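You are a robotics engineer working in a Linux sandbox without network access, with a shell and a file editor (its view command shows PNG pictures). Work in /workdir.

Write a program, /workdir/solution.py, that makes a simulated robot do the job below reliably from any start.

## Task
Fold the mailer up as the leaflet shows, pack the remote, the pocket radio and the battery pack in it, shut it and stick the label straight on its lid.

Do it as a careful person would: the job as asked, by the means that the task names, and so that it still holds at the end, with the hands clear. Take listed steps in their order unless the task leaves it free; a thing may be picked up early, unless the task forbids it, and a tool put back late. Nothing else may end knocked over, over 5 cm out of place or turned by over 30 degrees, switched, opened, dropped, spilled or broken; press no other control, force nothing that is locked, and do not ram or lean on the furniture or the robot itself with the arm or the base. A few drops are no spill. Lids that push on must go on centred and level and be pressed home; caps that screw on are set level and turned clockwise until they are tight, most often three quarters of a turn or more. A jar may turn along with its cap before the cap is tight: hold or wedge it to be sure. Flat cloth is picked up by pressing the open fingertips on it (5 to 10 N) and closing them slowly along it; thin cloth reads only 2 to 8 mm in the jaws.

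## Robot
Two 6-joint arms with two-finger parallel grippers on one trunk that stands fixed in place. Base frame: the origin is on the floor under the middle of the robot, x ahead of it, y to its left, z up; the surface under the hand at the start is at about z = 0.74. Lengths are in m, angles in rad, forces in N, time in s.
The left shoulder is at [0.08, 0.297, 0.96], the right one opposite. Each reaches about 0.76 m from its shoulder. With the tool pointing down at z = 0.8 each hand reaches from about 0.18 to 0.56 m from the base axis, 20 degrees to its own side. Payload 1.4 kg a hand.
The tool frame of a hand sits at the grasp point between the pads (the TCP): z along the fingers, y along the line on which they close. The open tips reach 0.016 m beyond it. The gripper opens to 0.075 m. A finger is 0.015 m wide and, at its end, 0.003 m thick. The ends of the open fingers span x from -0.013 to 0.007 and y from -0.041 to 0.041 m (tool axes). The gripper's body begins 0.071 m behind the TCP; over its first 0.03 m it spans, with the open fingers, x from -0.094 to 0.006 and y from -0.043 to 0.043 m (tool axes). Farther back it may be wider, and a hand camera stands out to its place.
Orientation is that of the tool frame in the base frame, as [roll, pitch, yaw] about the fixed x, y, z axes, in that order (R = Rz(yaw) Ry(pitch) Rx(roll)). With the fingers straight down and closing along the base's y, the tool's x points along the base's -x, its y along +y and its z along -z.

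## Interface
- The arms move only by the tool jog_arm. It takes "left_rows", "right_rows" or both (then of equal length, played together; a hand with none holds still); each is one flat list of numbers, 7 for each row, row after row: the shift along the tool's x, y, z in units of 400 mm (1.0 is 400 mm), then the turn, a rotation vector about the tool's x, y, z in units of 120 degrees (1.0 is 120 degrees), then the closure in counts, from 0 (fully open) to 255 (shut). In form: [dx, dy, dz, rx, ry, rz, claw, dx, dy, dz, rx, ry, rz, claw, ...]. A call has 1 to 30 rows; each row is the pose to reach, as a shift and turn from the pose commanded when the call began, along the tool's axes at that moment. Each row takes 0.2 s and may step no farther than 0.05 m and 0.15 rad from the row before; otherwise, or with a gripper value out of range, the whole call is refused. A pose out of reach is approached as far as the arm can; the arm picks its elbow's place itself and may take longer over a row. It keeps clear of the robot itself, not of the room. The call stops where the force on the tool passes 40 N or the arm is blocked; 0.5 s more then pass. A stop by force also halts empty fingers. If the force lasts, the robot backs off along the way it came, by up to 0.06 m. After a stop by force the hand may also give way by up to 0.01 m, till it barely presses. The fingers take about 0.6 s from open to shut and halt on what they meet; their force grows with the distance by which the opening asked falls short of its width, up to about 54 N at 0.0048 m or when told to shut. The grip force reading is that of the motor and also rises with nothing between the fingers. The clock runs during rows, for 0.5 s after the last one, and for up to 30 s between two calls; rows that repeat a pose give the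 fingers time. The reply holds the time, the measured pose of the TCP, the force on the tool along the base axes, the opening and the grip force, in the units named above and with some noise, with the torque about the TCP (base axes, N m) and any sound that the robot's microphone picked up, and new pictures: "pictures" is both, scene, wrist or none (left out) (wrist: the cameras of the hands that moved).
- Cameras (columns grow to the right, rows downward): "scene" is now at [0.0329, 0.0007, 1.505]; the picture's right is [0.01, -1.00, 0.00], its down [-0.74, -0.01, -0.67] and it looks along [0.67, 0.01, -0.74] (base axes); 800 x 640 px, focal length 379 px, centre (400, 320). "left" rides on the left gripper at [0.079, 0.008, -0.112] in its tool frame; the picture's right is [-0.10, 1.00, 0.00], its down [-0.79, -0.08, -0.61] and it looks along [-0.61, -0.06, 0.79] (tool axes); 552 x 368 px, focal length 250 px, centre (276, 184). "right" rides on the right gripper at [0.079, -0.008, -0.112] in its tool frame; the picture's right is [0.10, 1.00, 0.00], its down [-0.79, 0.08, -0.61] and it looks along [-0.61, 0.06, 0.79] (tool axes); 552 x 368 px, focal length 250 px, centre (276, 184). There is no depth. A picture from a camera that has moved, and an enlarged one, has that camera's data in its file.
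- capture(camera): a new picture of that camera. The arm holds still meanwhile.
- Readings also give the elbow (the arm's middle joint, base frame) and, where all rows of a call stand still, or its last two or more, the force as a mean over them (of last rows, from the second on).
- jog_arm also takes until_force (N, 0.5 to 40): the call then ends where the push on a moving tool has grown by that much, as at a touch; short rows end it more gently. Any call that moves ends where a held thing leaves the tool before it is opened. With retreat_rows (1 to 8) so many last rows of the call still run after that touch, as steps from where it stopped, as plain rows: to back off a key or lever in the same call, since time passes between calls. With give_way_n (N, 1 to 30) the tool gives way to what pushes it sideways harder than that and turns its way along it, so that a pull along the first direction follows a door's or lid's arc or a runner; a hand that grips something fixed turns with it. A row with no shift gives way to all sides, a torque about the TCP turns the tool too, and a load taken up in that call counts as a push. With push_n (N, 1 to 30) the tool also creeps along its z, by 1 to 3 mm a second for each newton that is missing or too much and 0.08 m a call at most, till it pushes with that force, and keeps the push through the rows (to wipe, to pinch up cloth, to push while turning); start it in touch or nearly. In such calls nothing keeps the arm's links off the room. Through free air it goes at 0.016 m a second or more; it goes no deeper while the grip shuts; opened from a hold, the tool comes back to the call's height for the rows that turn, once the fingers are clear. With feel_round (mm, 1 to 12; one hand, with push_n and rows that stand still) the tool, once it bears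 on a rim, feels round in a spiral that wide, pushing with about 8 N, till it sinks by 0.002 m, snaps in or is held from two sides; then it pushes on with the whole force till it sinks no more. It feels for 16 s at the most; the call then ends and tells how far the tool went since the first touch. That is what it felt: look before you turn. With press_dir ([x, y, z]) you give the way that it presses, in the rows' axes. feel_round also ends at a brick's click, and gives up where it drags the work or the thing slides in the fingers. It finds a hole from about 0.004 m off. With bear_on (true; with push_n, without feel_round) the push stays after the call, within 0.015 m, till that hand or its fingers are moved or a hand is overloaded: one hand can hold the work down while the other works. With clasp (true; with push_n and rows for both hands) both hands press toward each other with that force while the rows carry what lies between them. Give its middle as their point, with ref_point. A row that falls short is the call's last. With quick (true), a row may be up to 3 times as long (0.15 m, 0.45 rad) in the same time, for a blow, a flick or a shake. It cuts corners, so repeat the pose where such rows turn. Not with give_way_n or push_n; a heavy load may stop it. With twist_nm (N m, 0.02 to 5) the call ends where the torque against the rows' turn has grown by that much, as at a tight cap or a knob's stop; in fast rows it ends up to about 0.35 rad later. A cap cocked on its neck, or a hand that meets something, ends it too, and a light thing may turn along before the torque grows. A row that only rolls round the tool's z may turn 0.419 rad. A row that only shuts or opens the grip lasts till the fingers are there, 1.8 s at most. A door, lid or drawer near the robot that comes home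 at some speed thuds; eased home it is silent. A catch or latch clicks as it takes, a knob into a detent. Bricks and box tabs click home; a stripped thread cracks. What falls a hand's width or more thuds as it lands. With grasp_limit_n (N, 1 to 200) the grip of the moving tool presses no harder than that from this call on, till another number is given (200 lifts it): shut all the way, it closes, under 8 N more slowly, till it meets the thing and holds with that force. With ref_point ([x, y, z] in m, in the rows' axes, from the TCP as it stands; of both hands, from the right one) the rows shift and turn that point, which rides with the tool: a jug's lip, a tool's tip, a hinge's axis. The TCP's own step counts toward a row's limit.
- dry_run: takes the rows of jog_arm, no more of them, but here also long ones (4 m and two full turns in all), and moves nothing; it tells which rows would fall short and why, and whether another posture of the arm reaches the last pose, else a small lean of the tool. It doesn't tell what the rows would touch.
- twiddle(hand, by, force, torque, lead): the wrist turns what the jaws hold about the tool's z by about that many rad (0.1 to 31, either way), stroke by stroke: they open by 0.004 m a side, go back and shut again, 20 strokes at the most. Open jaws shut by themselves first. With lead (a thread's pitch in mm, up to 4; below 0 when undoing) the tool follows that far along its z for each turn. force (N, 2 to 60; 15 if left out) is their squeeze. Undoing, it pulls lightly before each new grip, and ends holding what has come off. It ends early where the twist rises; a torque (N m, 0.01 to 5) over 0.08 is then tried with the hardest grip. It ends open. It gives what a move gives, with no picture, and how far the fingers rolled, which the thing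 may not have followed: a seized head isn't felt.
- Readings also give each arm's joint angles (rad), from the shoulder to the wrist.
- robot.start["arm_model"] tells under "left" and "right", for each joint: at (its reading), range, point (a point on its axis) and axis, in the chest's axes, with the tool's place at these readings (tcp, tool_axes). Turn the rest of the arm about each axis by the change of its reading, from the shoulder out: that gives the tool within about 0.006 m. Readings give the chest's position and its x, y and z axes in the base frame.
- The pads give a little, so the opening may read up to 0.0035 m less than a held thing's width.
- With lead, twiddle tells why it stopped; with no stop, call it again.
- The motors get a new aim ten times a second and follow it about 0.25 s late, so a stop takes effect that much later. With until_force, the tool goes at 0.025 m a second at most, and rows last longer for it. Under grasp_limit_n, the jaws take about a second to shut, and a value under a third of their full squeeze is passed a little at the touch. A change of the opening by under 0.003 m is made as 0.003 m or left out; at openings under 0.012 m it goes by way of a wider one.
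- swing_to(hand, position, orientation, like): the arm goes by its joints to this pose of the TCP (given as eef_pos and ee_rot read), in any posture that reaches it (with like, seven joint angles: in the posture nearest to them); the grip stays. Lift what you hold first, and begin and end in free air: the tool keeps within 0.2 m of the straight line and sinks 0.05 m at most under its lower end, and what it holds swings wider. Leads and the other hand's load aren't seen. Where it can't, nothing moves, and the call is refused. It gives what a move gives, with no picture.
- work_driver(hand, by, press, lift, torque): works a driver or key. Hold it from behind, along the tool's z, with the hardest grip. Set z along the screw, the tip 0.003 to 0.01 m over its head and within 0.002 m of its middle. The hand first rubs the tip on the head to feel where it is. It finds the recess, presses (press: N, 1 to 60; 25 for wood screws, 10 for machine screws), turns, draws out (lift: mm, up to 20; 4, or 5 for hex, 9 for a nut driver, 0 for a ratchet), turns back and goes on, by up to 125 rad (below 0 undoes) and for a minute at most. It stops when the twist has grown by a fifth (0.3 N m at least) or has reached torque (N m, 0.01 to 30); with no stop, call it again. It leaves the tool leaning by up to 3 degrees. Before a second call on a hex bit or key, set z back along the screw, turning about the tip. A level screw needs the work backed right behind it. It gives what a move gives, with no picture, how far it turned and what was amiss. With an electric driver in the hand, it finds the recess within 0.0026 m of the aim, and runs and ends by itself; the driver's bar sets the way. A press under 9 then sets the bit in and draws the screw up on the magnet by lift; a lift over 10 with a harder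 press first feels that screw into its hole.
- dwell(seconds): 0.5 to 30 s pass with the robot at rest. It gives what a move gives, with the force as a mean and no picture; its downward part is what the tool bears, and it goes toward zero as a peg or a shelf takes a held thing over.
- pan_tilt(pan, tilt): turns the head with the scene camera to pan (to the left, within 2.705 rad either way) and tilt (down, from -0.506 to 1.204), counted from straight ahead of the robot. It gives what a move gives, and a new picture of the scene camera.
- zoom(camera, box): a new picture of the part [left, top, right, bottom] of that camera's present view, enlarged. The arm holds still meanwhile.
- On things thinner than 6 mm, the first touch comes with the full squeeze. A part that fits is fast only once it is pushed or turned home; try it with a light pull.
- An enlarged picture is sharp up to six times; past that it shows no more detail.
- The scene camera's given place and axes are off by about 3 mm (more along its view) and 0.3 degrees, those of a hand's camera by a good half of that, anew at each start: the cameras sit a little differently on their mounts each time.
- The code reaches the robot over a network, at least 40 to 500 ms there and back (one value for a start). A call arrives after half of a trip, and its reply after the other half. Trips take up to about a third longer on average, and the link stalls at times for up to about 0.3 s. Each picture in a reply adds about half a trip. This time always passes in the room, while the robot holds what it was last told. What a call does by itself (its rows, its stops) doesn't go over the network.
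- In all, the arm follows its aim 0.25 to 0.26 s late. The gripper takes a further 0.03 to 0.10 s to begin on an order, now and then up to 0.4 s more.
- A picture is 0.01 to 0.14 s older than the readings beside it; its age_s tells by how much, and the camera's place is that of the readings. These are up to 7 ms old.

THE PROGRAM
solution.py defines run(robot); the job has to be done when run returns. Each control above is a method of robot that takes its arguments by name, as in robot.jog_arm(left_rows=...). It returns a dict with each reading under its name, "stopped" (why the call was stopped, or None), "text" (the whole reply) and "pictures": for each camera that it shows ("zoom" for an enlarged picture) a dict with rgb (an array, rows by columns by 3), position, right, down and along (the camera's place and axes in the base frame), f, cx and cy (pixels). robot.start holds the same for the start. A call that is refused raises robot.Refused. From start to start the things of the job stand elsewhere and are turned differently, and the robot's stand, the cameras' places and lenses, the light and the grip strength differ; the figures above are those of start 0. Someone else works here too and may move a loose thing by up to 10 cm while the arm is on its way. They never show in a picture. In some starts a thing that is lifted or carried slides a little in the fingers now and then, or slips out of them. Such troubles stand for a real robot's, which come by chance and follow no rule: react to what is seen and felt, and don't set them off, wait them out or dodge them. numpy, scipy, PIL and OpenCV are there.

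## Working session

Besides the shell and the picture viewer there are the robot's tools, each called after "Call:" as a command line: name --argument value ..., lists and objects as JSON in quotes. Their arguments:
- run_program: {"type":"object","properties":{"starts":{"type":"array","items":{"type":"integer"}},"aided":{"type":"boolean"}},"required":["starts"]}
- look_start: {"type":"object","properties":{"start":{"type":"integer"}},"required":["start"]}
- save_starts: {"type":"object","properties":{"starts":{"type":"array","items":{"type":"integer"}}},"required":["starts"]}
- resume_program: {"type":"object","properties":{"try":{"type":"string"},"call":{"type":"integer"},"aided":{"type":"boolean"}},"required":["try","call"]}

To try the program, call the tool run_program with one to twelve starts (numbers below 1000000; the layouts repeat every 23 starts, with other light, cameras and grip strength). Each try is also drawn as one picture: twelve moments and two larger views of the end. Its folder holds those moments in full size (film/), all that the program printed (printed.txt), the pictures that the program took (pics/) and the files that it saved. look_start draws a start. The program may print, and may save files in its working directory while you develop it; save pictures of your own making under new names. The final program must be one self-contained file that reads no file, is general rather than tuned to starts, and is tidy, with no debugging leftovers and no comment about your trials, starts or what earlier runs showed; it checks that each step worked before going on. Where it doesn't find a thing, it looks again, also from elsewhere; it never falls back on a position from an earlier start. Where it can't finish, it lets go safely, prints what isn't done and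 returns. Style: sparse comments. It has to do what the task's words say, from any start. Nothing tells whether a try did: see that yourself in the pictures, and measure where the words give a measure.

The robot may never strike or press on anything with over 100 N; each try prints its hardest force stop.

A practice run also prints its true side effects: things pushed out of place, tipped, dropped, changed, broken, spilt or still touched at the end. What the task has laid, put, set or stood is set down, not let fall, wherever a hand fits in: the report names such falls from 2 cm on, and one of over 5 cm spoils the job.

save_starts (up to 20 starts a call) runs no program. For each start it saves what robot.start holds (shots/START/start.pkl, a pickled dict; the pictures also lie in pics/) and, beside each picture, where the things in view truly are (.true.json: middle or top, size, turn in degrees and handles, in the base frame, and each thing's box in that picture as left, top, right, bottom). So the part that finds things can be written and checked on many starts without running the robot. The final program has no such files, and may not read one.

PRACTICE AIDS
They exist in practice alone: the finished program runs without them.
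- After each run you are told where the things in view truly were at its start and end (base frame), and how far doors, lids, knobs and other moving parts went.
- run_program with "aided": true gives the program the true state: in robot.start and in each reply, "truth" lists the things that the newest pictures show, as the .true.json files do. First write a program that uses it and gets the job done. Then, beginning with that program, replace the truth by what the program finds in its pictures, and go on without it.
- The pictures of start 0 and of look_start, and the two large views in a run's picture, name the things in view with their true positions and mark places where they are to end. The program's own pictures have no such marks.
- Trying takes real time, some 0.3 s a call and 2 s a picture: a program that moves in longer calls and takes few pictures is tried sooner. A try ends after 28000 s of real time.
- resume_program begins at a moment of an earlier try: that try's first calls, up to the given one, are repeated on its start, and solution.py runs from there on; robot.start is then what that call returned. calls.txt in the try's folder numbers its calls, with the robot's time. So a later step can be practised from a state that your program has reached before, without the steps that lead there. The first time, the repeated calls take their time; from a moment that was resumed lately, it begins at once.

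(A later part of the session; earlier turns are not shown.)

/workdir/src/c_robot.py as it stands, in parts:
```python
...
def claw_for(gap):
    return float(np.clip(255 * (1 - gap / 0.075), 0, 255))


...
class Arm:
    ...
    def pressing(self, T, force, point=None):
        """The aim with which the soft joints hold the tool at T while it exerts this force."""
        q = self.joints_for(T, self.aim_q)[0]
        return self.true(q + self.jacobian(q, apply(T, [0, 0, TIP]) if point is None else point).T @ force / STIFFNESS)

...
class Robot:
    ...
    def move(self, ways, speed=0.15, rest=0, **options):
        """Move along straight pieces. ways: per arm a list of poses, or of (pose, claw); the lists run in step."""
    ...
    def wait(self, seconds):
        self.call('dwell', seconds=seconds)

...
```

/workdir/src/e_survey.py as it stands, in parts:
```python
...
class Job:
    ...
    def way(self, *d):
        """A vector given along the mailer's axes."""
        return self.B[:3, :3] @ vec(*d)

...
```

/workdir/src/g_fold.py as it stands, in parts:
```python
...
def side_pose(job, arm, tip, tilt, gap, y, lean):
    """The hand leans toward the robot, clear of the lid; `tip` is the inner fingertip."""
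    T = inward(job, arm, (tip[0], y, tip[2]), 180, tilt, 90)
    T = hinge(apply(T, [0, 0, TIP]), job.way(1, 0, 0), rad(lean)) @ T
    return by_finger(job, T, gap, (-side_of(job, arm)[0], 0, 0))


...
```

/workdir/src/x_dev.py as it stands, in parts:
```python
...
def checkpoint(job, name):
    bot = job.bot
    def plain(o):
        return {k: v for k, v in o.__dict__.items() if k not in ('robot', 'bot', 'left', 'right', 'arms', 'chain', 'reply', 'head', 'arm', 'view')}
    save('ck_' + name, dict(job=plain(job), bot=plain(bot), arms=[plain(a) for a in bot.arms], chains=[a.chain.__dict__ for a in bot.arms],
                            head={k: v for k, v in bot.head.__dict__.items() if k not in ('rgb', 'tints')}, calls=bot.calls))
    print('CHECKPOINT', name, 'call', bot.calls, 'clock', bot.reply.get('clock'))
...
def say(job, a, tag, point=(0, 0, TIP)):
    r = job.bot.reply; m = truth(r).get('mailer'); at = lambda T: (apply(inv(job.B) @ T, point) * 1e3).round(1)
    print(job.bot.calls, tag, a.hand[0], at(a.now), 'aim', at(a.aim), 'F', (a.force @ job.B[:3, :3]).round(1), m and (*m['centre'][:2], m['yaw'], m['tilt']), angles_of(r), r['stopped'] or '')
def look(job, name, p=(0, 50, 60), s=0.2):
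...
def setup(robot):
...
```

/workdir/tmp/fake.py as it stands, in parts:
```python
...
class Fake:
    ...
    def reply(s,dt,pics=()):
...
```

```bash
cd /workdir && cat src/f_plan.py src/f_slide.py src/x_dev.py; cat build.py; cat tmp/fk.sh; cat tmp/e30.py
```

```text
# ---------------------------------------------------------------- finding room for the hands
def other(job, arm):
    return job.right if arm is job.left else job.left


def blocks(job, angles=None, skip=()):
    return FIXED + list(job.things.values()) + panel_blocks(job.B, {**job.angles, **(angles or {})}, skip)


def choose(job, arm, stroke, ranges, states=None, gap=0.0, avoid=None, name='', skip=()):
    """The arguments of `stroke`, out of all in `ranges`, whose poses are in reach and have most room.

    The first value of each range is the one liked best. `states` gives the panels' angles at each pose."""
    index = np.array(list(np.ndindex(*map(len, ranges))))
    options = [[r[i] for r, i in zip(ranges, row)] for row in index]
    q, miss = arm.joints_for(np.array([stroke(*o) for o in options]), arm.chain.at)
    slack = arm.slack(q).min(1)
    ok = np.flatnonzero((miss.max(1) < 0.001) & (slack > 0.03))
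    if not len(ok):
        raise Trouble(f'the {arm.hand} arm cannot reach {name}')
    balls = arm.balls(q[ok], gap)
    room = np.min([(gap_to_blocks(balls[:, k], blocks(job, state, skip)) - ROOM).min(1)
                   for k, state in enumerate(states or [None] * q.shape[1])], 0)
    if avoid is not None:
        room = np.minimum(room, [gap_to_balls(b, avoid).min() - 0.012 for b in balls])
    score = np.minimum(room, 0) * 3 + np.minimum(room, 0.012) + 0.02 * np.minimum(slack[ok], 0.3) - 0.0007 * index[ok].sum(1)
    best = score.argmax()
    explain(job, name, arm, options[ok[best]], room[best], slack[ok[best]], balls[best], states, skip, avoid)
    return options[ok[best]], balls[best]


def go(job, arm, T, claw=None, **options):
    """Take a hand to a pose by a way that is clear of everything."""
    goal, miss = arm.joints_for(T, arm.chain.at)
    job.bot.note_miss(arm, miss, -1)
    claw = arm.claw if claw is None else claw
    near, beside = blocks(job), other(job, arm)
    beside = beside.balls(beside.q, beside.gap)
    gaps = [gap_for(arm.claw), gap_for(claw)]

    def clearance(balls):
        return np.minimum(gap_to_blocks(balls, near), gap_to_balls(balls, beside))
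    ends = np.array([arm.aim_q, goal])
    at_ends = [arm.balls(q, g) for q, g in zip(ends, gaps)]
    at_ends = [(b[:, :3], clearance(b)) for b in at_ends]

    def judge(vias):
        route = np.concatenate([np.broadcast_to(ends[0], (len(vias), 1, 6)), vias, np.broadcast_to(goal, (len(vias), 1, 6))], 1)
        Q = np.concatenate([np.linspace(route[:, k], route[:, k + 1], n, axis=1)[:, 1:] for k, n in enumerate((8, 17, 8))], 1)
        lack = 0
        for part, gap in [(slice(0, 16), gaps[0]), (slice(7, None), gaps[1])] if gaps[0] != gaps[1] else [(slice(None), gaps[0])]:
            balls = arm.balls(Q[:, part], gap)
            P = balls[..., :3]
            wanted = np.minimum(0.022, np.minimum(*[c - 0.002 + 0.15 * np.linalg.norm(P - p, axis=-1) for p, c in at_ends]))
            stride = np.linalg.norm(np.gradient(P, axis=1), axis=-1)
            lack = np.maximum(lack, (wanted + np.maximum(stride / 2 - 0.012, 0) - clearance(balls)).max((1, 2)))
        return lack, abs(np.diff(route, axis=1)).max(2).sum(1)
    raised = [arm.joints_for(np.array([shifted(arm.true(q), h * UP) for q in ends]), ends, 0.1)[0] for h in (0.03, 0.06, 0.1, 0.16)]
    vias = np.array([np.linspace(*ends, 6)[[1, 4]]] + raised + [[a[0], b[1]] for a in raised for b in raised])
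    dice = np.random.default_rng(0)
    for spread in (0.3, 0.2, 0.3, 0.12, 0.2, 0.08, 0.05, 0):
        lack, length = judge(vias)
        order = np.argsort(lack + 0.002 * length)
        if lack[order[0]] < 0.002 or not spread:
            break
        best = vias[order[:4]]
        vias = np.concatenate([best, np.repeat(best, 20, 0) + dice.normal(0, spread, (80, 2, 6)) * [0.6, 0.6, 0.8, 1, 1, 1]])
        vias = np.clip(vias, arm.chain.range[:, 0] + 0.05, arm.chain.range[:, 1] - 0.05)
    if lack[order[0]] > 0.003:
        print('  go', arm.hand, 'lack %.0f' % (lack[order[0]] * 1e3), 'ends', [round(c.min() * 1e3) for _, c in at_ends])
    if lack[order[0]] > 0.02:
        raise Trouble(f'the {arm.hand} hand found no clear way')
    a, b = vias[order[0]]
    return job.bot.glide({arm: [(a, arm.claw), ((a + b) / 2, claw), (b, claw), (goal, claw)]}, **options)


def go_both(job, goals):
    """Take the hands to their (pose, claw), the one first whose goal is free."""
    def room(arm):
        T, claw = goals[arm]
        beside = other(job, arm)
        return gap_to_balls(arm.balls(arm.joints_for(T, arm.chain.at)[0], gap_for(claw)), beside.balls(beside.q, beside.gap)).min()
    order = sorted(goals, key=room, reverse=True)
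    if room(order[0]) < 0.01:
        go(job, other(job, order[0]), rest_pose(other(job, order[0])))
    for arm in order:
        go(job, arm, *goals[arm])


# ---------------------------------------------------------------- laying the blank straight
WORK_X, WORK_YAW = 0.39, -np.pi / 2


def outline_gap(B, obstacles, points=FLAT[0][::4]):
    """For points on the blank's outline, the gap to the nearest obstacle."""
    P = apply(B, points) + 0.004 * UP
    return gap_to_blocks(np.c_[P, np.zeros(len(P))], obstacles)


def work_place(job):
    """Where the blank is folded: square before the robot, as far left as the feeder asks."""
    for y in np.arange(0.0, 0.2, 0.01):
        B = flat_pose(WORK_X, y, WORK_YAW)
        if outline_gap(B, [job.things['feeder']]).min() > 0.045:
            break
    return B


def slide_route(job, goal):
    """Poses of the blank from here to the goal that keep clear of what must stay in place."""
    obstacles = FIXED[1:] + [job.things[n] for n in ('feeder', 'leaflet') if n in job.things]
    turn = wrap(yaw_of(goal) - yaw_of(job.B))
    n = int(max(abs(turn) / rad(8), apart(job.B, goal)[0] / 0.03)) + 2
    straight, yaws = np.linspace(job.B[:2, 3], goal[:2, 3], n + 1), yaw_of(job.B) + np.linspace(0, turn, n + 1)

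    def poses(x):
        return [flat_pose(*p, yaw) for p, yaw in zip(straight + np.pad(x.reshape(-1, 2), ((1, 1), (0, 0))), yaws)]

    def misfit(x):
        lack = [np.linalg.norm(np.maximum(0.025 - outline_gap(B, obstacles), 0)) for B in poses(x)[1:-1]]
        return np.r_[lack, 0.5 * np.diff(np.pad(x.reshape(-1, 2), ((1, 1), (0, 0))), axis=0).ravel()]
    return poses(least_squares(misfit, np.zeros(2 * n - 2), max_nfev=15).x)


def pointing(arm, tip):
    """A pose that points down at the tip, leaning as the arm's reach asks."""
    azimuth, reach = azimuth_from(arm, tip), np.linalg.norm((tip - arm.chain.point[0])[:2])
    tilt = max(0.0, 250 * (reach - 0.43))
    return tool_at(tip, heading(azimuth, tilt), heading(azimuth, tilt - 90))


def slide_grips(job, route):
    """Two points of the blank by which the hands can take it farthest along the route, and how far."""
    grid = np.stack(np.meshgrid(np.arange(-0.22, 0.23, 0.02), np.arange(-0.1, 0.3, 0.02)), -1).reshape(-1, 2)
    grid = grid[np.any([inside(p[3], grid) for p in PANELS.values()], 0)]
    grid = np.c_[grid, np.zeros(len(grid))]
    grid = grid[np.linalg.norm(grid[:, None] - FLAT[0], axis=2).min(1) > 0.024]
    P = np.array([apply(B, grid) for B in route])
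    free = gap_to_blocks(np.concatenate([P + 0.07 * UP, np.full(P.shape[:2] + (1,), 0.075)], 2), [job.things['feeder']]) > 0
    reach = [np.linalg.norm((P - a.chain.point[0])[..., :2], axis=2) for a in job.bot.arms]
    good = [free & (r < 0.52) & (P[..., 0] > 0.3) & (a.side * P[..., 1] > -0.06) for a, r in zip(job.bot.arms, reach)]
    steps = np.cumprod(good[0][:, :, None] & good[1][:, None] & (P[:, :, None, 1] - P[:, None, :, 1] > 0.17), 0).sum(0)
    span = np.minimum(np.linalg.norm(grid[:, None] - grid, axis=2), 0.34)
    i, j = np.unravel_index(np.argmax(steps + 10 * span - 10 * (reach[0].max(0)[:, None] + reach[1].max(0)).clip(0.86)), steps.shape)
    if steps[i, j] < 2:
        raise Trouble('the hands cannot slide the mailer')
    return dict(zip(job.bot.arms, grid[[i, j]] + CARD * UP)), route[:steps[i, j]]


def slide_blank(job, goal):
    """Both hands press lightly on the blank and take it to the goal, stroke by stroke."""
    bot = job.bot
    for _ in range(9):
        distance, turn = apart(job.B, goal)
        if distance < 0.01 and turn < rad(3):
            return
        grips, route = slide_grips(job, slide_route(job, goal))
        print('slide', {a.hand: g for a, g in grips.items()}, len(route), route[-1][:2, 3], np.degrees(yaw_of(route[-1])))
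        ways = {a: np.array([apply(B, g) for B in route]) for a, g in grips.items()}

        def press(arm, tip, force, along=vec(0, 0, 0)):
            return arm.pressing(pointing(arm, tip), force * (0.5 * along - UP))
        go_both(job, {a: (pointing(a, P[0] + 0.025 * UP), SHUT) for a, P in ways.items()})
        bot.move({a: [press(a, P[0] + 0.005 * UP, 0), press(a, P[0], 6)] for a, P in ways.items()}, speed=0.08)
        for a in ways: say(job, a, 'down')
        bot.move({a: [press(a, p, 6, d / (np.linalg.norm(d) + 0.001)) for p, d in zip(P, np.diff(P, axis=0, prepend=[2 * P[0] - P[1]]))]
                  for a, P in ways.items()}, speed=0.08)
        for a in ways: say(job, a, 'slid'); print('   lag', (ways[a][-1] - a.tip) * 1e3)
        bot.move({a: [press(a, a.tip, 1), pointing(a, a.tip + 0.03 * UP)] for a in ways})
        job.B = route[-1]
        job.look()
    raise Trouble('the mailer could not be laid straight')


import pickle as _pickle
from PIL import Image as _Image
def save(name, obj):
    _pickle.dump(obj, open(name + '.pkl', 'wb'))
def savepic(name, pic):
    _Image.fromarray(pic['rgb'] if isinstance(pic, dict) else pic).save(name + '.png')
np.set_printoptions(precision=4, suppress=True, linewidth=160)
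import base64 as _b64, zlib as _zlib
def checkpoint(job, name):
    bot = job.bot
    def plain(o):
        return {k: v for k, v in o.__dict__.items() if k not in ('robot', 'bot', 'left', 'right', 'arms', 'chain', 'reply', 'head', 'arm', 'view')}
    save('ck_' + name, dict(job=plain(job), bot=plain(bot), arms=[plain(a) for a in bot.arms], chains=[a.chain.__dict__ for a in bot.arms],
                            head={k: v for k, v in bot.head.__dict__.items() if k not in ('rgb', 'tints')}, calls=bot.calls))
    print('CHECKPOINT', name, 'call', bot.calls, 'clock', bot.reply.get('clock'))
def restore(robot):
    d = _pickle.loads(_zlib.decompress(_b64.b64decode(STATE)))
    def make(cls, dd):
        o = cls.__new__(cls); o.__dict__.update(dd); return o
    job = make(Job, d['job']); bot = job.bot = make(Robot, d['bot']); bot.robot = robot
    bot.arms = tuple(make(Arm, a) for a in d['arms']); bot.left, bot.right = job.left, job.right = bot.arms
    for a, c in zip(bot.arms, d['chains']): a.chain = make(Chain, c)
    bot.head = make(View, d['head']); bot.reply = robot.start
    return job
def truth(reply):
    return {t['name'].replace('mailer ', ''): t for t in reply.get('truth', [])}
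def tell(job, reply=None):
    T = truth(reply or job.bot.reply)
    m = T.get('mailer')
    print('   TRUE', m and (m['centre'], m['yaw'], m['tilt']), {n: t['now'] for n, t in T.items() if t.get('now')})
_shots = []
def snap(job, name, size=0.2):
    v = job.bot.overview(apply(job.B, [[x, y, z] for x in (-size, size) for y in (-0.12, 0.15) for z in (0, 0.15)]), 0.0)
    print('SNAP', len(_shots), name); tell(job)
    im = v.rgb.copy(); cv2.putText(im, f'{len(_shots)} {name}', (8, 28), 0, 0.9, (255, 255, 0), 2)
    _shots.append(cv2.resize(im, (500, 400), interpolation=cv2.INTER_AREA))
    S = _shots + [0 * _shots[0]] * (-len(_shots) % 3)
    savepic('sheet', np.vstack([np.hstack(S[i:i + 3]) for i in range(0, len(S), 3)]))
    save(f'snap{len(_shots) - 1}', dict(view={k: x for k, x in v.__dict__.items() if k != 'tints'}, truth=job.bot.reply.get('truth'), B=job.B,
         arms=[dict(q=a.q, gap=a.gap) for a in job.bot.arms]))
    return v
def st(job, tag=''):
    r = job.bot.reply
    print(tag, *[f"{a.hand[0]} tip {job.tip_of(a).round(1)} aim {(apply(inv(job.B) @ a.aim, [0, 0, TIP]) * 1e3).round(1)} F {a.force} gap {a.gap}" for a in job.bot.arms], r['stopped'] or '',
          [l for l in r['text'].split('\n') if 'sound' in l or 'heard' in l or 'click' in l] or '')
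def wsnap(job, arm, name, box=None):
    if box: v = job.bot.call('zoom', camera=arm.hand, box=box)['pictures']['zoom']['rgb']
    else: v = job.bot.hand_view(arm).rgb
    print('SNAP', len(_shots), name); tell(job)
    im = np.zeros((400, 500, 3), np.uint8); im[:333] = cv2.resize(v, (500, 333), interpolation=cv2.INTER_AREA)
    cv2.putText(im, f'{len(_shots)} {name}', (8, 370), 0, 0.9, (255, 255, 0), 2)
    _shots.append(im)
    S = _shots + [0 * _shots[0]] * (-len(_shots) % 3)
    savepic('sheet', np.vstack([np.hstack(S[i:i + 3]) for i in range(0, len(S), 3)]))
def s1(job, a, tag=''):
    r = job.bot.reply; T = truth(r); m = T.get('mailer')
    print(tag, a.hand[0], job.tip_of(a).round(1), 'aim', (apply(inv(job.B) @ a.aim, [0, 0, TIP]) * 1e3).round(1), 'F', a.force, m and (m['centre'], m['yaw'], m['tilt']), {n: t['now'] for n, t in T.items() if t.get('now')})
def true_B(reply):
    T = truth(reply); m = T.get('mailer')
    if not m: return None
    yaw = rad(m['yaw'])
    return flat_pose(m['centre'][0], m['centre'][1], yaw)
def follow(job):
    """move job.B by what the truth has moved since the first call"""
    now = true_B(job.bot.reply)
    if now is None: return
    if not hasattr(job, 'B_link'): job.B_link = job.B @ inv(now)
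    job.B = job.B_link @ now
def finger_pose(job, T, gap, toward):
    """shift T so that the pad on the `toward` (box frame) side has its tip where the shut tip was"""
    s = np.sign(T[:3, 1] @ (job.B[:3, :3] @ vec(*toward)))
    return shifted(T, -s * gap / 2 * T[:3, 1])
_log = []
_call = Robot.call
def _logged(self, name, **args):
    r = _call(self, name, **args)
    if 'left_eef_pos' in r:
        _log.append(dict(n=self.calls, name=name, clock=r.get('clock'), truth=r.get('truth'), stopped=r['stopped'], text=r['text'][-200:],
                         **{a.hand: dict(q=a.q, order=a.order, aim_q=a.aim_q, lead=a.lead, F=a.force, M=r.get(a.hand + '_ft_torque'), gap=a.gap, grip=r[a.hand + '_gripper_force']) for a in self.arms}))
        save('log', _log)
    return r
Robot.call = _logged
def angles_of(reply):
    short = lambda n: ''.join(w[0] for w in n.split()[:-1]) + '_' + n.split()[-1] if ' ' in n else n
    return {short(n): t['now'] for n, t in truth(reply).items() if abs(t.get('now', 0)) > 0.15}
def say(job, a, tag, point=(0, 0, TIP)):
    r = job.bot.reply; m = truth(r).get('mailer'); at = lambda T: (apply(inv(job.B) @ T, point) * 1e3).round(1)
    print(job.bot.calls, tag, a.hand[0], at(a.now), 'aim', at(a.aim), 'F', (a.force @ job.B[:3, :3]).round(1), m and (*m['centre'][:2], m['yaw'], m['tilt']), angles_of(r), r['stopped'] or '')
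def look(job, name, p=(0, 50, 60), s=0.2):
    c = vec(*p) / 1000
    v = job.bot.overview(apply(job.B, [c + s * vec(a, b, 0) for a in (-1, 1) for b in (-1, 1)]), 0.0)
    im = v.rgb.copy(); cv2.putText(im, f'{len(_shots)} {name}', (8, 28), 0, 0.9, (255, 255, 0), 2)
    save(f'snap{len(_shots)}', dict(view={k: x for k, x in v.__dict__.items() if k != 'tints'}, truth=job.bot.reply.get('truth'), B=job.B,
         arms=[dict(q=a.q, gap=a.gap) for a in job.bot.arms]))
    _shots.append(cv2.resize(im, (450, 360), interpolation=cv2.INTER_AREA))
    S = _shots + [0 * _shots[0]] * (-len(_shots) % 3)
    savepic('sheet', np.vstack([np.hstack(S[i:i + 3]) for i in range(0, len(S), 3)]))
    print(job.bot.calls, 'LOOK', len(_shots) - 1, name, angles_of(job.bot.reply))
def closeup(job, arm, name, point, half=46):
    uv = View(dict(rgb=np.zeros((368, 552, 3)), f=250, cx=276, cy=184, right=[1, 0, 0], down=[0, 1, 0], along=[0, 0, 1], position=[0, 0, 0])).project(vec(*point), arm.camera)
    box = [int(uv[0] - half), int(uv[1] - half * 2 / 3), int(uv[0] + half), int(uv[1] + half * 2 / 3)]
    v = job.bot.call('zoom', camera=arm.hand, box=box)['pictures']['zoom']['rgb']
    im = np.zeros((360, 450, 3), np.uint8); im[:300] = np.clip(cv2.resize(v, (450, 300), interpolation=cv2.INTER_AREA) * 1.5, 0, 255)
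    cv2.putText(im, f'{len(_shots)} {name}', (8, 340), 0, 0.8, (255, 255, 0), 2); _shots.append(im)
    S = _shots + [0 * _shots[0]] * (-len(_shots) % 3)
    savepic('sheet', np.vstack([np.hstack(S[i:i + 3]) for i in range(0, len(S), 3)]))
NAMES={'front wall':'front','back wall':'back','lid':'lid','tuck flap':'flap'}
for _s,_S in (('left','L'),('right','R')):
    for _a,_b in (('front ear','fear'),('back ear','bear'),('lid wing','wing'),('outer wall','outer'),('wall top','top'),('inner wall','inner')): NAMES[_s+' '+_a]=_b+_S
def angles_of(reply):
    return {NAMES[n]:round(t['now']) for n,t in truth(reply).items() if n in NAMES and abs(t.get('now',0))>1.5}
def setup(robot):
    global job,bot,L,R,W
    job=restore(robot)
    bot,L,R=job.bot,job.left,job.right
    W=job.way
    if not getattr(job,'things',None):
        job.things={n:(pose(rot([0,0,rad(a)]),c),vec(*s)/2) for n,c,s,a in (('feeder',(0.622,-0.303,0.777),(0.12,0.118,0.075),-107),
           ('remote',(0.586,0.256,0.748),(0.135,0.04,0.016),99),('radio',(0.322,0.414,0.749),(0.092,0.054,0.018),83),('battery',(0.488,0.218,0.748),(0.048,0.046,0.016),-44))}
    sync()
def sync(**fake):
    follow(job)
    job.angles.update(fake)
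    for n,t in truth(bot.reply).items():
        if n in NAMES and 'now' in t: job.angles[NAMES[n]]=t['now']
def _look(job,**expected):
    job.angles.update(expected)
    look(job,' '.join(expected),(0,40,60),0.22); sync()
if not hasattr(Job,'look'): Job.look=_look
def explain(job,name,arm,option,room,slack,balls,states,skip,avoid):
    names=['table','stand','far','right']+list(job.things)+[n for n in PANELS if n not in skip for _ in range(1+n.startswith('wing'))]
    worst=[]
    for k,state in enumerate(states or [None]*len(balls)):
        for n,b in zip(names,blocks(job,state,skip)):
            g=gap_to_blocks(balls[k],[b])-ROOM; worst.append((g.min(),n,k,g.argmin()))
    if avoid is not None:
        g=gap_to_balls(balls,avoid)-0.012; k,i=np.unravel_index(g.argmin(),g.shape); worst.append((g.min(),'arm',k,i))
    seen={}
    for g,n,k,i in sorted(worst):
        if g<0.004 and n not in seen: seen[n]='%s:%.0f@%d/%s'%(n,g*1e3,k,'arm%d'%i if i<10 else 'body%d'%(i-10) if i<10+len(BODY_BALLS) else 'fin%d'%((i-10-len(BODY_BALLS))%len(FINGER_BALLS)))
    print('  choose',name,arm.hand,option,'room %.0f slack %.2f'%(room*1e3,slack),*list(seen.values())[:4])
import sys,glob,pickle,base64,zlib
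parts=[open(f).read() for f in sorted(glob.glob('src/[a-w]_*.py'))]
if len(sys.argv)>1:
    parts.append(open('src/x_dev.py').read())
    if len(sys.argv)>2:
        raw=open(sys.argv[2],'rb').read(); print('resume at call',pickle.loads(raw)['calls'])
        parts.append('STATE = %r\n'%base64.b64encode(zlib.compress(raw)))
    parts.append(open(sys.argv[1]).read())
s=''.join(parts); compile(s,'solution.py','exec'); open('solution.py','w').write(s)
#!/bin/bash
# build, dry-run with the gap checks disabled, build again
python3 build.py "$@" >/dev/null; sed -i -E "s/if not 0\.[0-9]+ < arm\.gap < [0-9.]+:/if False:/" solution.py
python3 tmp/fake.py 2>&1 | grep -E "<<<|FAKE|Error|Trouble|choose|sim time|go |, line"|cut -c1-150; python3 build.py "$@"
def run(robot):
    setup(robot)
    raise_front(job,L); checkpoint(job,'front')
    overfold_back(job); checkpoint(job,'walls')
    go(job,R,rest_pose(R))
    clamp(job,L); lean_back(job,R,'back',66,1)
    for k in ('fear','bear'): fold_ear(job,R,k)
    go(job,R,rest_pose(R)); unclamp(job,L); go(job,L,rest_pose(L)); job.look(); checkpoint(job,'earsR')
    clamp(job,R)
    for k in ('fear','bear'): fold_ear(job,L,k)
    checkpoint(job,'earsL')
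    crease_side(job,L); checkpoint(job,'creasedL')
    stand_back(job,L); checkpoint(job,'stood')
    latch_side(job,L); checkpoint(job,'sideL')
```

```bash
cd /workdir && tail -40 runs/038_start5/printed.txt | cut -c1-400; ls runs/038_start5 runs/038_start5/film
```

```text
114 LOOK 5 bearR {'front': 89, 'bearR': 92, 'fearR': 89, 'back': 81}
120 LOOK 6  {'fearR': 89, 'bearR': 92}
CHECKPOINT earsR call 120 clock None
123 clamped 0.0022 r [ 19.6 -64.9   8.6] aim [ 20. -64.  10.] F [ 1.3 -2.7  0.2] (0.416, -0.046, -92.0, 0) {'front': 90, 'fearR': 89, 'bearR': 92, 'back': 83} 
  choose an ear left [25, 0, 45, 135] room 7 slack 0.51
126 fearL l [-65.1 -37.9  28.4] aim [-62.9 -43.1  28.3] F [-0.6 -1.2  1. ] (0.415, -0.046, -92.0, 0) {'fearL': 150, 'front': 90, 'fearR': 89, 'bearL': -30, 'bearR': 92, 'back': 83} 
129 LOOK 7 fearL {'front': 90, 'fearL': 88, 'fearR': 89, 'bearL': -30, 'bearR': 92, 'back': 83}
  choose an ear left [-5, -35, 63, 90] room -1 slack 0.45 bearL:-1@0/fin9 remote:1@0/body3 wingL:3@6/body0 fearL:3@6/fin12
131 bearL l [-62.6  46.1  34.2] aim [-63.5  49.3  35.1] F [-2.3 -1.4  3.8] (0.415, -0.046, -92.0, 0) {'bearL': 151, 'front': 90, 'fearL': 88, 'fearR': 89, 'back': 75, 'wingL': 7} 
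134 LOOK 8 bearL {'front': 90, 'bearL': 88, 'fearR': 89, 'fearL': 88, 'wingL': 7, 'bearR': 92}
CHECKPOINT earsL call 134 clock None
  choose the side left [-15, 20] room 13 slack 0.49
136 tilted r [ 26.6 -65.6  29.8] aim [ 22.3 -64.   32.3] F [-1.4  0.5 -3. ] (0.414, -0.052, -92.0, 8) {'front': 85, 'fearR': 89, 'outerR': 5, 'fearL': 88, 'bearR': 92, 'back': 75} 
139 outer up l [-96.  -14.2  58.9] aim [-84.6 -19.3  61.7] F [-4.5 -1.  -0.3] (0.418, -0.055, -94.0, 0) {'topL': 7, 'front': 90, 'fearL': 91, 'outerL': 90, 'innerL': 6, 'bearL': 91, 'fearR': 89, 'wingL': 7, 'bearR': 92} 
140 fold (90, 5, 15, 35, 0, 5) l [-93.1 -16.5  89.1] aim [-88.1 -19.6  90.7] F [-0.9 -0.  -2.7] (0.418, -0.055, -94.0, 0) {'front': 90, 'innerL': 6, 'topL': 7, 'fearL': 90, 'outerL': 90, 'fearR': 89, 'bearL': 90, 'wingL': 7, 'bearR': 92} 
141 fold (90, 10, 38, 32, 0, 5) l [-84.6 -18.9 112.2] aim [-82.8 -20.2 111.8] F [-2.  -0.4 -2.8] (0.418, -0.055, -94.0, 0) {'front': 90, 'innerL': 8, 'topL': 10, 'fearR': 89, 'fearL': 90, 'outerL': 90, 'bearL': 90, 'wingL': 7, 'bearR': 92} 
142 fold (90, 35, 38, 25, 0, 5) l [-73.  -18.9 103.4] aim [-72.4 -22.7  97.9] F [-2.7 -3.7  1.4] (0.418, -0.055, -94.0, 0) {'front': 90, 'innerL': 16, 'topL': 20, 'fearR': 89, 'fearL': 90, 'outerL': 90, 'bearL': 92, 'wingL': 7, 'bearR': 92} 
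143 fold (90, 60, 38, 20, 0, 5) l [-61.6 -18.9  90.7] aim [-69.7 -25.   78.3] F [-2.7 -4.4  4. ] (0.418, -0.055, -94.0, 0) {'front': 90, 'innerL': 20, 'topL': 41, 'fearL': 90, 'fearR': 89, 'outerL': 90, 'bearL': 94, 'wingL': 7, 'bearR': 92} 
144 fold (80, 85, 38, 20, 0, 5) l [-71.4 -17.2  78.9] aim [-83.5 -26.1  64.6] F [2.3 1.4 3.3] (0.418, -0.055, -94.0, 0) {'front': 90, 'innerL': 19, 'topL': 68, 'fearL': 89, 'outerL': 80, 'fearR': 89, 'bearL': 88, 'wingL': 7, 'bearR': 92} 
145 fold (70, 105, 38, 20, 0, 5) l [-75.3 -16.4  76.2] aim [-97.5 -26.7  55.2] F [2.7 1.5 7. ] (0.418, -0.055, -94.0, 0) {'front': 90, 'innerL': 23, 'topL': 70, 'fearL': 89, 'outerL': 78, 'fearR': 89, 'bearL': 88, 'wingL': 7, 'bearR': 92} 
146 fold (62, 118, 38, 20, 0, 5) l [-76.7 -16.4  75.9] aim [-107.8  -26.9   49.1] F [3.9 0.2 7.8] (0.418, -0.055, -94.0, 0) {'front': 90, 'innerL': 24, 'topL': 70, 'fearL': 89, 'outerL': 77, 'fearR': 89, 'bearL': 86, 'wingL': 7, 'bearR': 92} 
147 held l [-77.2 -16.6  75.6] aim [-107.8  -26.9   49.1] F [3.4 0.2 7.6] (0.418, -0.055, -94.0, 0) {'front': 90, 'innerL': 24, 'topL': 70, 'fearL': 89, 'outerL': 76, 'fearR': 89, 'bearL': 86, 'wingL': 7, 'bearR': 92} 
149 LOOK 9 outerL topL innerL {'front': 90, 'innerL': 11, 'topL': 40, 'fearR': 89, 'outerL': 49, 'fearL': 88, 'bearL': 83, 'bearR': 92, 'wingL': 7}
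CHECKPOINT creasedL call 149 clock None
  choose the lid left [165, 50, 45, 75] room -7 slack 0.57 wingL:-7@2/fin8 lid:-3@2/fin4 flap:-0@2/fin7
151 back upright l [-76.3  59.5 155. ] aim [-75.   38.3 147.8] F [ 1.7 13.3 -0.6] (0.418, -0.054, -94.0, 3) {'front': 92, 'wingL': -10, 'fearR': 89, 'lid': 8, 'innerL': 11, 'flap': -2, 'bearR': 92, 'back': 92, 'fearL': 88} 
153 LOOK 10 back {'front': 90, 'fearR': 89, 'wingL': -2, 'bearR': 92, 'innerL': 11, 'back': 92, 'fearL': 88, 'topL': 40, 'bearL': 88}
CHECKPOINT stood call 153 clock None
  choose the side left [-15, 20] room 1 slack 0.76 flap:1@3/arm7 arm:2@3/fin15
155 roll (54.2, 50.6, 42, 42, 0.06, 2) l [-152.3  -12.6   77.3] aim [-151.3  -11.    78.3] F [-1.3  2.7 -1.5] (0.418, -0.054, -94.0, 0) {'front': 90, 'innerL': 11, 'topL': 40, 'outerL': 57, 'fearR': 89, 'fearL': 88, 'wingL': -2, 'bearL': 89, 'bearR': 92} 
156 roll (72, 70.3, 42, 30, 0.06, 3) l [-116.5  -13.2   77. ] aim [-115.9  -15.9   72.8] F [-2.4 -5.7  0.4] (0.418, -0.054, -94.0, 0) {'front': 90, 'topL': 52, 'innerL': 13, 'outerL': 77, 'fearL': 89, 'fearR': 89, 'bearL': 89, 'wingL': -2, 'bearR': 92} 
157 roll (88, 90, 42, 12, 0.056, 4) l [-94.8 -16.3  61. ] aim [-98.1 -22.5  53.5] F [-2.9 -1.8  2.2] (0.418, -0.054, -94.0, 0) {'topL': 79, 'front': 90, 'innerL': 19, 'fearL': 90, 'outerL': 90, 'bearL': 90, 'fearR': 89, 'wingL': -2, 'bearR': 92} 
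158 roll (90, 98, 40, 0, 0.054, 6) l [-94.6 -19.   56.3] aim [-98.  -27.8  47.8] F [-6.  -4.9  2.8] (0.418, -0.054, -94.0, 0) {'topL': 95, 'front': 90, 'innerL': 19, 'fearL': 90, 'outerL': 90, 'bearL': 90, 'fearR': 89, 'wingL': -2, 'bearR': 92} 
159 roll (90, 118, 42, 0, 0.052, 8) l [-93.1 -20.3  43.6] aim [-100.3  -32.7   29.7] F [0.2 0.3 3.9] (0.418, -0.054, -94.0, 0) {'topL': 99, 'front': 90, 'fearL': 90, 'innerL': 31, 'outerL': 90, 'bearL': 90, 'fearR': 89, 'wingL': -2, 'bearR': 92} 
160 roll (90, 135, 42, 0, 0.042, 10) l [-91.7 -24.7  25.6] aim [-103.5  -37.8   15. ] F [0.2 1.5 3.2] (0.418, -0.054, -94.0, 0) {'fearL': 90, 'front': 90, 'innerL': 49, 'outerL': 90, 'topL': 99, 'bearL': 90, 'fearR': 89, 'bearR': 92, 'wingL': -2} 
CHECKPOINT straddleL call 160 clock 388.2
161 squeezed 0.0084 l [-101.8  -24.7   21.8] aim [-114.2  -39.    -8. ] F [ 1.4  1.3 14.3] (0.418, -0.054, -94.0, 0) {'fearL': 90, 'front': 90, 'innerL': 112, 'outerL': 90, 'topL': 68, 'bearL': 90, 'fearR': 89, 'bearR': 92, 'wingL': -2} 
163 open 0.0405 l [-99.9 -20.5  25.4] aim [-100.   -15.    25.6] F [ 0.5  0.9 -1.1] (0.418, -0.054, -94.0, 0) {'fearL': 90, 'outerL': 88, 'front': 90, 'innerL': 90, 'topL': 69, 'bearL': 90, 'fearR': 89, 'bearR': 92, 'wingL': -2} 
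165 LOOK 11 outerL topL innerL back {'front': 90, 'innerL': 62, 'topL': 54, 'fearR': 89, 'fearL': 88, 'wingL': -2, 'outerL': 52, 'bearL': 88, 'bearR': 92}
CHECKPOINT sideL call 165 clock None
runs/038_start5:
calls.txt
ck_creasedL.pkl
ck_earsL.pkl
ck_earsR.pkl
ck_front.pkl
ck_sideL.pkl
ck_stood.pkl
ck_straddleL.pkl
ck_walls.pkl
film
film.png
log.pkl
pics
printed.txt
sheet.png
snap0.pkl
snap1.pkl
snap10.pkl
snap11.pkl
snap2.pkl
snap3.pkl
snap4.pkl
snap5.pkl
snap6.pkl
snap7.pkl
snap8.pkl
snap9.pkl
solution.py

runs/038_start5/film:
00_141s.png
01_160s.png
02_169s.png
03_189s.png
04_211s.png
05_224s.png
06_253s.png
07_273s.png
08_304s.png
09_340s.png
10_358s.png
11_395s.png
```

```bash
cd /workdir && cat > tmp/e31.py <<'EOF'
def run(robot):
    setup(robot)
    arm=L; place=(-15,20)
    def aim(gap,z,fx,fz):
        return arm.pressing(side_pose(job,arm,(104.7-1000*gap,0,z),0,gap,*place), job.way(-fx,0,-fz)), claw_for(gap)
    for gap,z,fz in ((0.034,22,6),(0.028,20,6),(0.023,18,6),(0.019,17,6),(0.016,16,6),(0.013,15,6),(0.0100,14,6)):
        bot.move({arm:aim(gap,z,0,fz)},speed=0.04,rest=2)
        say(job,arm,f'gap {gap} {arm.gap} {bot.reply["left_gripper_force"]}')
    checkpoint(job,'g10')
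    bot.wait(3); say(job,arm,'wait')
    look(job,'squeezed',(-80,0,40),0.08)
    bot.move({arm:aim(0.010,8,0,14)},speed=0.04,rest=2)
    say(job,arm,f'down {arm.gap} {bot.reply["left_gripper_force"]}')
    for gap in (0.014,0.02,0.03):
        bot.move({arm:aim(gap,14,0,0)},speed=0.04,rest=2)
        say(job,arm,f'gap {gap} {arm.gap} {bot.reply["left_gripper_force"]}')
    look(job,'open',(-80,0,40),0.08)
EOF
python3 build.py tmp/e31.py runs/038_start5/ck_straddleL.pkl
```

```text
resume at call 160
```

Call:
resume_program --try "038_start5" --call 160 --aided true

```text
start 5: the program ran to its end; ended at 411 s after 14 calls; force stops 0; side effects: parcel front is still touched; picture: runs/039_start5/film.png
truly, at the start (base frame, m): mailer middle [0.365, -0.052, 0.741], turned -82.0 degrees; remote middle [0.586, 0.256, 0.748], turned 99.0 degrees; mailer inside top [0.369, -0.051, 0.743], turned -82.0 degrees; pocket radio middle [0.322, 0.414, 0.749], turned 83.0 degrees; battery pack middle [0.488, 0.218, 0.748], turned -44.0 degrees; label middle [0.594, -0.294, 0.815], turned -107.0 degrees; mailer front wall middle [0.27, -0.065, 0.741], turned to 0.0 degrees (shut 90.0, open 0.0); mailer right front ear middle [0.289, -0.192, 0.741], turned to -0.0 degrees (shut 90.0, open 0.0); mailer right outer wall middle [0.384, -0.186, 0.741], turned to 0.0 degrees (shut 90.0, open 0.0); mailer back wall middle [0.461, -0.038, 0.741], turned to -0.0 degrees (shut 90.0, open 0.0); mailer right wall top middle [0.389, -0.222, 0.741], turned to 0.0 degrees (shut 90.0, open 0.0); mailer left front ear middle [0.253, 0.062, 0.741], turned to -0.0 degrees (shut 90.0, open 0.0); mailer left outer wall middle [0.346, 0.083, 0.741], turned to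 0.0 degrees (shut 90.0, open 0.0); mailer right back ear middle [0.477, -0.166, 0.741], turned to 0.0 degrees (shut 90.0, open 0.0); mailer right inner wall middle [0.394, -0.257, 0.741], turned to 0.0 degrees (shut 90.0, open 0.0); mailer left wall top middle [0.341, 0.119, 0.741], turned to 0.0 degrees (shut 90.0, open 0.0)
truly, at the end (base frame, m): mailer middle [0.42, -0.054, 0.742], turned -94.0 degrees; remote middle [0.586, 0.256, 0.748], turned 99.0 degrees; battery pack middle [0.489, 0.219, 0.748], turned -43.0 degrees; label middle [0.594, -0.294, 0.815], turned -107.0 degrees; mailer left inner wall middle [0.426, 0.042, 0.776], turned to 99.0 degrees (shut 90.0, open 0.0); mailer left outer wall middle [0.427, 0.049, 0.774], turned to 89.7 degrees (shut 90.0, open 0.0); mailer front wall middle [0.356, -0.05, 0.774], turned to 89.9 degrees (shut 90.0, open 0.0); mailer left wall top middle [0.427, 0.046, 0.807], turned to 80.3 degrees (shut 90.0, open 0.0); mailer left back ear middle [0.461, 0.044, 0.772], turned to 89.6 degrees (shut 90.0, open 0.0); mailer right front ear middle [0.378, -0.152, 0.773], turned to 88.7 degrees (shut 90.0, open 0.0); mailer right back ear middle [0.448, -0.155, 0.772], turned to 91.5 degrees (shut 90.0, open 0.0); mailer back wall middle [0.483, -0.058, 0.774], turned to 91.1 degrees (shut 90.0, open 0.0); mailer right outer wall middle [0.411, -0.189, 0.742], turned to 0.6 degrees (shut 90.0, open 0.0); mailer left lid wing middle [0.489, 0.058, 0.87], turned to -1.8 degrees (shut 90.0, open 0.0); mailer lid middle [0.48, -0.058, 0.869], turned to 1.1 degrees (shut 90.0, open 0.0); mailer right wall top middle [0.409, -0.225, 0.742], turned to 0.2 degrees (shut 90.0, open 0.0)
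truly, parts that move: mailer front wall turns from 90 (shut) to 0 (open) degrees: 0 at the start, 0 to 136.4 on the way, 89.9 at the end; mailer right front ear turns from 90 (shut) to 0 (open) degrees: -0 at the start, -3.6 to 152.3 on the way, 88.7 at the end; mailer right outer wall turns from 90 (shut) to 0 (open) degrees: 0 at the start, 0 to 4.8 on the way, 0.6 at the end; mailer back wall turns from 90 (shut) to 0 (open) degrees: -0 at the start, -0 to 158.9 on the way, 91.1 at the end; mailer right wall top turns from 90 (shut) to 0 (open) degrees: 0 at the start, 0 to 0.2 on the way, 0.2 at the end; mailer left front ear turns from 90 (shut) to 0 (open) degrees: -0 at the start, -3.6 to 150 on the way, 89.6 at the end; mailer left outer wall turns from 90 (shut) to 0 (open) degrees: 0 at the start, 0 to 90.4 on the way, 89.7 at the end; mailer right back ear turns from 90 (shut) to 0 (open) degrees: 0 at the start, -67.6 to 157.1 on the way, 91.5 at the end
d thing left the tool; the commanded pose is now the measured one
  ! 166 jog_arm ['stopped in row 4 (left hand): the held thing left the tool; the commanded pose is now the measured one']
166 gap 0.013 0.0122 3.8 l [-99.7 -22.9   6.5] aim [-99.7 -22.9   6.5] F [ 0.5 -1.1  0.4] (0.42, -0.054, -94.0, 0) {'fearL': 90, 'front': 90, 'outerL': 90, 'innerL': 108, 'topL': 70, 'bearL': 90, 'fearR': 89, 'bearR': 92, 'back': 91} stopped in row 4 (left hand): the held thing left the tool; the commanded pose is now the measured one
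  ! 167 jog_arm ['stopped in row 3 (left hand): the held thing left the tool; the commanded pose is now the measured one']
167 gap 0.01 0.0089 22.9 l [-101.   -23.5    4.8] aim [-101.   -23.5    4.8] F [ 0.8 -0.3  0.2] (0.42, -0.054, -94.0, 0) {'fearL': 90, 'front': 90, 'outerL': 90, 'innerL': 101, 'topL': 80, 'bearL': 90, 'fearR': 89, 'bearR': 92, 'back': 91} stopped in row 3 (left hand): the held thing left the tool; the commanded pose is now the measured one
CHECKPOINT g10 call 167 clock 399.3
  ! 168 dwell ['heard: click, click']
168 wait l [-100.8  -23.5    4.8] aim [-101.   -23.5    4.8] F [ 0.2 -0.4  0.8] (0.42, -0.054, -94.0, 0) {'fearL': 90, 'front': 90, 'outerL': 90, 'innerL': 100, 'topL': 80, 'bearL': 90, 'fearR': 89, 'bearR': 92, 'back': 91} 
169 LOOK 0 squeezed {'fearL': 90, 'front': 90, 'outerL': 90, 'innerL': 100, 'topL': 80, 'bearL': 90, 'fearR': 89, 'bearR': 92, 'back': 91}
170 down 0.0097 1.5 l [-103.   -23.8    3.5] aim [-120.3  -49.8  -30.8] F [ 0.3 -0.9 13.7] (0.42, -0.054, -94.0, 0) {'fearL': 90, 'front': 90, 'outerL': 90, 'innerL': 100, 'topL': 80, 'bearL': 90, 'fearR': 89, 'bearR': 92, 'back': 91} 
171 gap 0.014 0.0135 0.1 l [-99.2 -15.9  11.8] aim [-97.7 -15.   14. ] F [ 0.4 -0.5 -0.8] (0.42, -0.054, -94.0, 0) {'fearL': 90, 'outerL': 90, 'innerL': 99, 'front': 90, 'topL': 80, 'bearL': 90, 'fearR': 89, 'bearR': 92, 'back': 91} 
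172 gap 0.02 0.0197 0.1 l [-96.2 -16.6  12.7] aim [-94.7 -15.   14. ] F [-1.  -0.4 -0.2] (0.42, -0.054, -94.0, 0) {'fearL': 90, 'innerL': 99, 'outerL': 90, 'front': 90, 'topL': 80, 'bearL': 90, 'fearR': 89, 'bearR': 92, 'back': 91} 
173 gap 0.03 0.0297 0.1 l [-90.5 -15.5  14.4] aim [-89.7 -15.   14. ] F [-1.5 -1.6  1.3] (0.42, -0.054, -94.0, 0) {'fearL': 90, 'innerL': 99, 'outerL': 90, 'front': 90, 'topL': 80, 'bearL': 90, 'fearR': 89, 'bearR': 92, 'back': 91} 
174 LOOK 1 open {'fearL': 90, 'innerL': 99, 'outerL': 90, 'front': 90, 'topL': 80, 'bearL': 90, 'fearR': 89, 'bearR': 92, 'back': 91}
```

```bash
cd /workdir && head -14 runs/039_start5/printed.txt | cut -c1-330
```

```text
161 gap 0.034 0.0343 0.4 l [-89.3 -24.3  10.6] aim [-96.4 -29.    4. ] F [0.  0.  2.9] (0.418, -0.054, -94.0, 0) {'fearL': 90, 'front': 90, 'innerL': 57, 'outerL': 90, 'topL': 99, 'bearL': 90, 'fearR': 89, 'bearR': 92, 'back': 91} 
162 gap 0.028 0.0265 12.6 l [-92.6 -24.5  10.5] aim [-99.4 -29.1   2.1] F [0.3 0.9 5.5] (0.418, -0.054, -94.0, 0) {'fearL': 90, 'front': 90, 'innerL': 72, 'outerL': 90, 'topL': 91, 'bearL': 90, 'fearR': 89, 'bearR': 92, 'back': 91} 
  ! 163 jog_arm ['stopped in row 3 (left hand): the held thing left the tool; the commanded pose is now the measured one']
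163 gap 0.023 0.0235 0.1 l [-96.2 -25.3   8.4] aim [-96.2 -25.3   8.4] F [ 0.4 -0.4 -0.3] (0.419, -0.052, -94.0, 0) {'fearL': 90, 'front': 90, 'innerL': 90, 'outerL': 89, 'topL': 78, 'bearL': 90, 'fearR': 89, 'bearR': 92, 'back': 91} stopped in row 3 (left hand): the held thing left the tool; the commanded pose is now the measur
  ! 164 jog_arm ['stopped in row 4 (left hand): the held thing left the tool; the commanded pose is now the measured one']
164 gap 0.019 0.0192 6.2 l [-96.1 -23.7   6.9] aim [-96.1 -23.7   6.9] F [ 0.3 -0.6  0.2] (0.419, -0.054, -94.0, 0) {'fearL': 90, 'front': 90, 'outerL': 89, 'innerL': 96, 'topL': 75, 'bearL': 90, 'fearR': 89, 'bearR': 92, 'back': 91} stopped in row 4 (left hand): the held thing left the tool; the commanded pose is now the measur
  ! 165 jog_arm ['stopped in row 3 (left hand): the held thing left the tool; the commanded pose is now the measured one']
165 gap 0.016 0.0157 6.6 l [-97.9 -23.8   7.1] aim [-97.9 -23.8   7.1] F [-0.1  0.4 -0.2] (0.42, -0.054, -94.0, 0) {'fearL': 90, 'front': 90, 'outerL': 90, 'innerL': 103, 'topL': 71, 'bearL': 90, 'fearR': 89, 'bearR': 92, 'back': 91} stopped in row 3 (left hand): the held thing left the tool; the commanded pose is now the measur
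  ! 166 jog_arm ['stopped in row 4 (left hand): the held thing left the tool; the commanded pose is now the measured one']
166 gap 0.013 0.0122 3.8 l [-99.7 -22.9   6.5] aim [-99.7 -22.9   6.5] F [ 0.5 -1.1  0.4] (0.42, -0.054, -94.0, 0) {'fearL': 90, 'front': 90, 'outerL': 90, 'innerL': 108, 'topL': 70, 'bearL': 90, 'fearR': 89, 'bearR': 92, 'back': 91} stopped in row 4 (left hand): the held thing left the tool; the commanded pose is now the measur
  ! 167 jog_arm ['stopped in row 3 (left hand): the held thing left the tool; the commanded pose is now the measured one']
167 gap 0.01 0.0089 22.9 l [-101.   -23.5    4.8] aim [-101.   -23.5    4.8] F [ 0.8 -0.3  0.2] (0.42, -0.054, -94.0, 0) {'fearL': 90, 'front': 90, 'outerL': 90, 'innerL': 101, 'topL': 80, 'bearL': 90, 'fearR': 89, 'bearR': 92, 'back': 91} stopped in row 3 (left hand): the held thing left the tool; the commanded pose is now the 
CHECKPOINT g10 call 167 clock 399.3
  ! 168 dwell ['heard: click, click']
```

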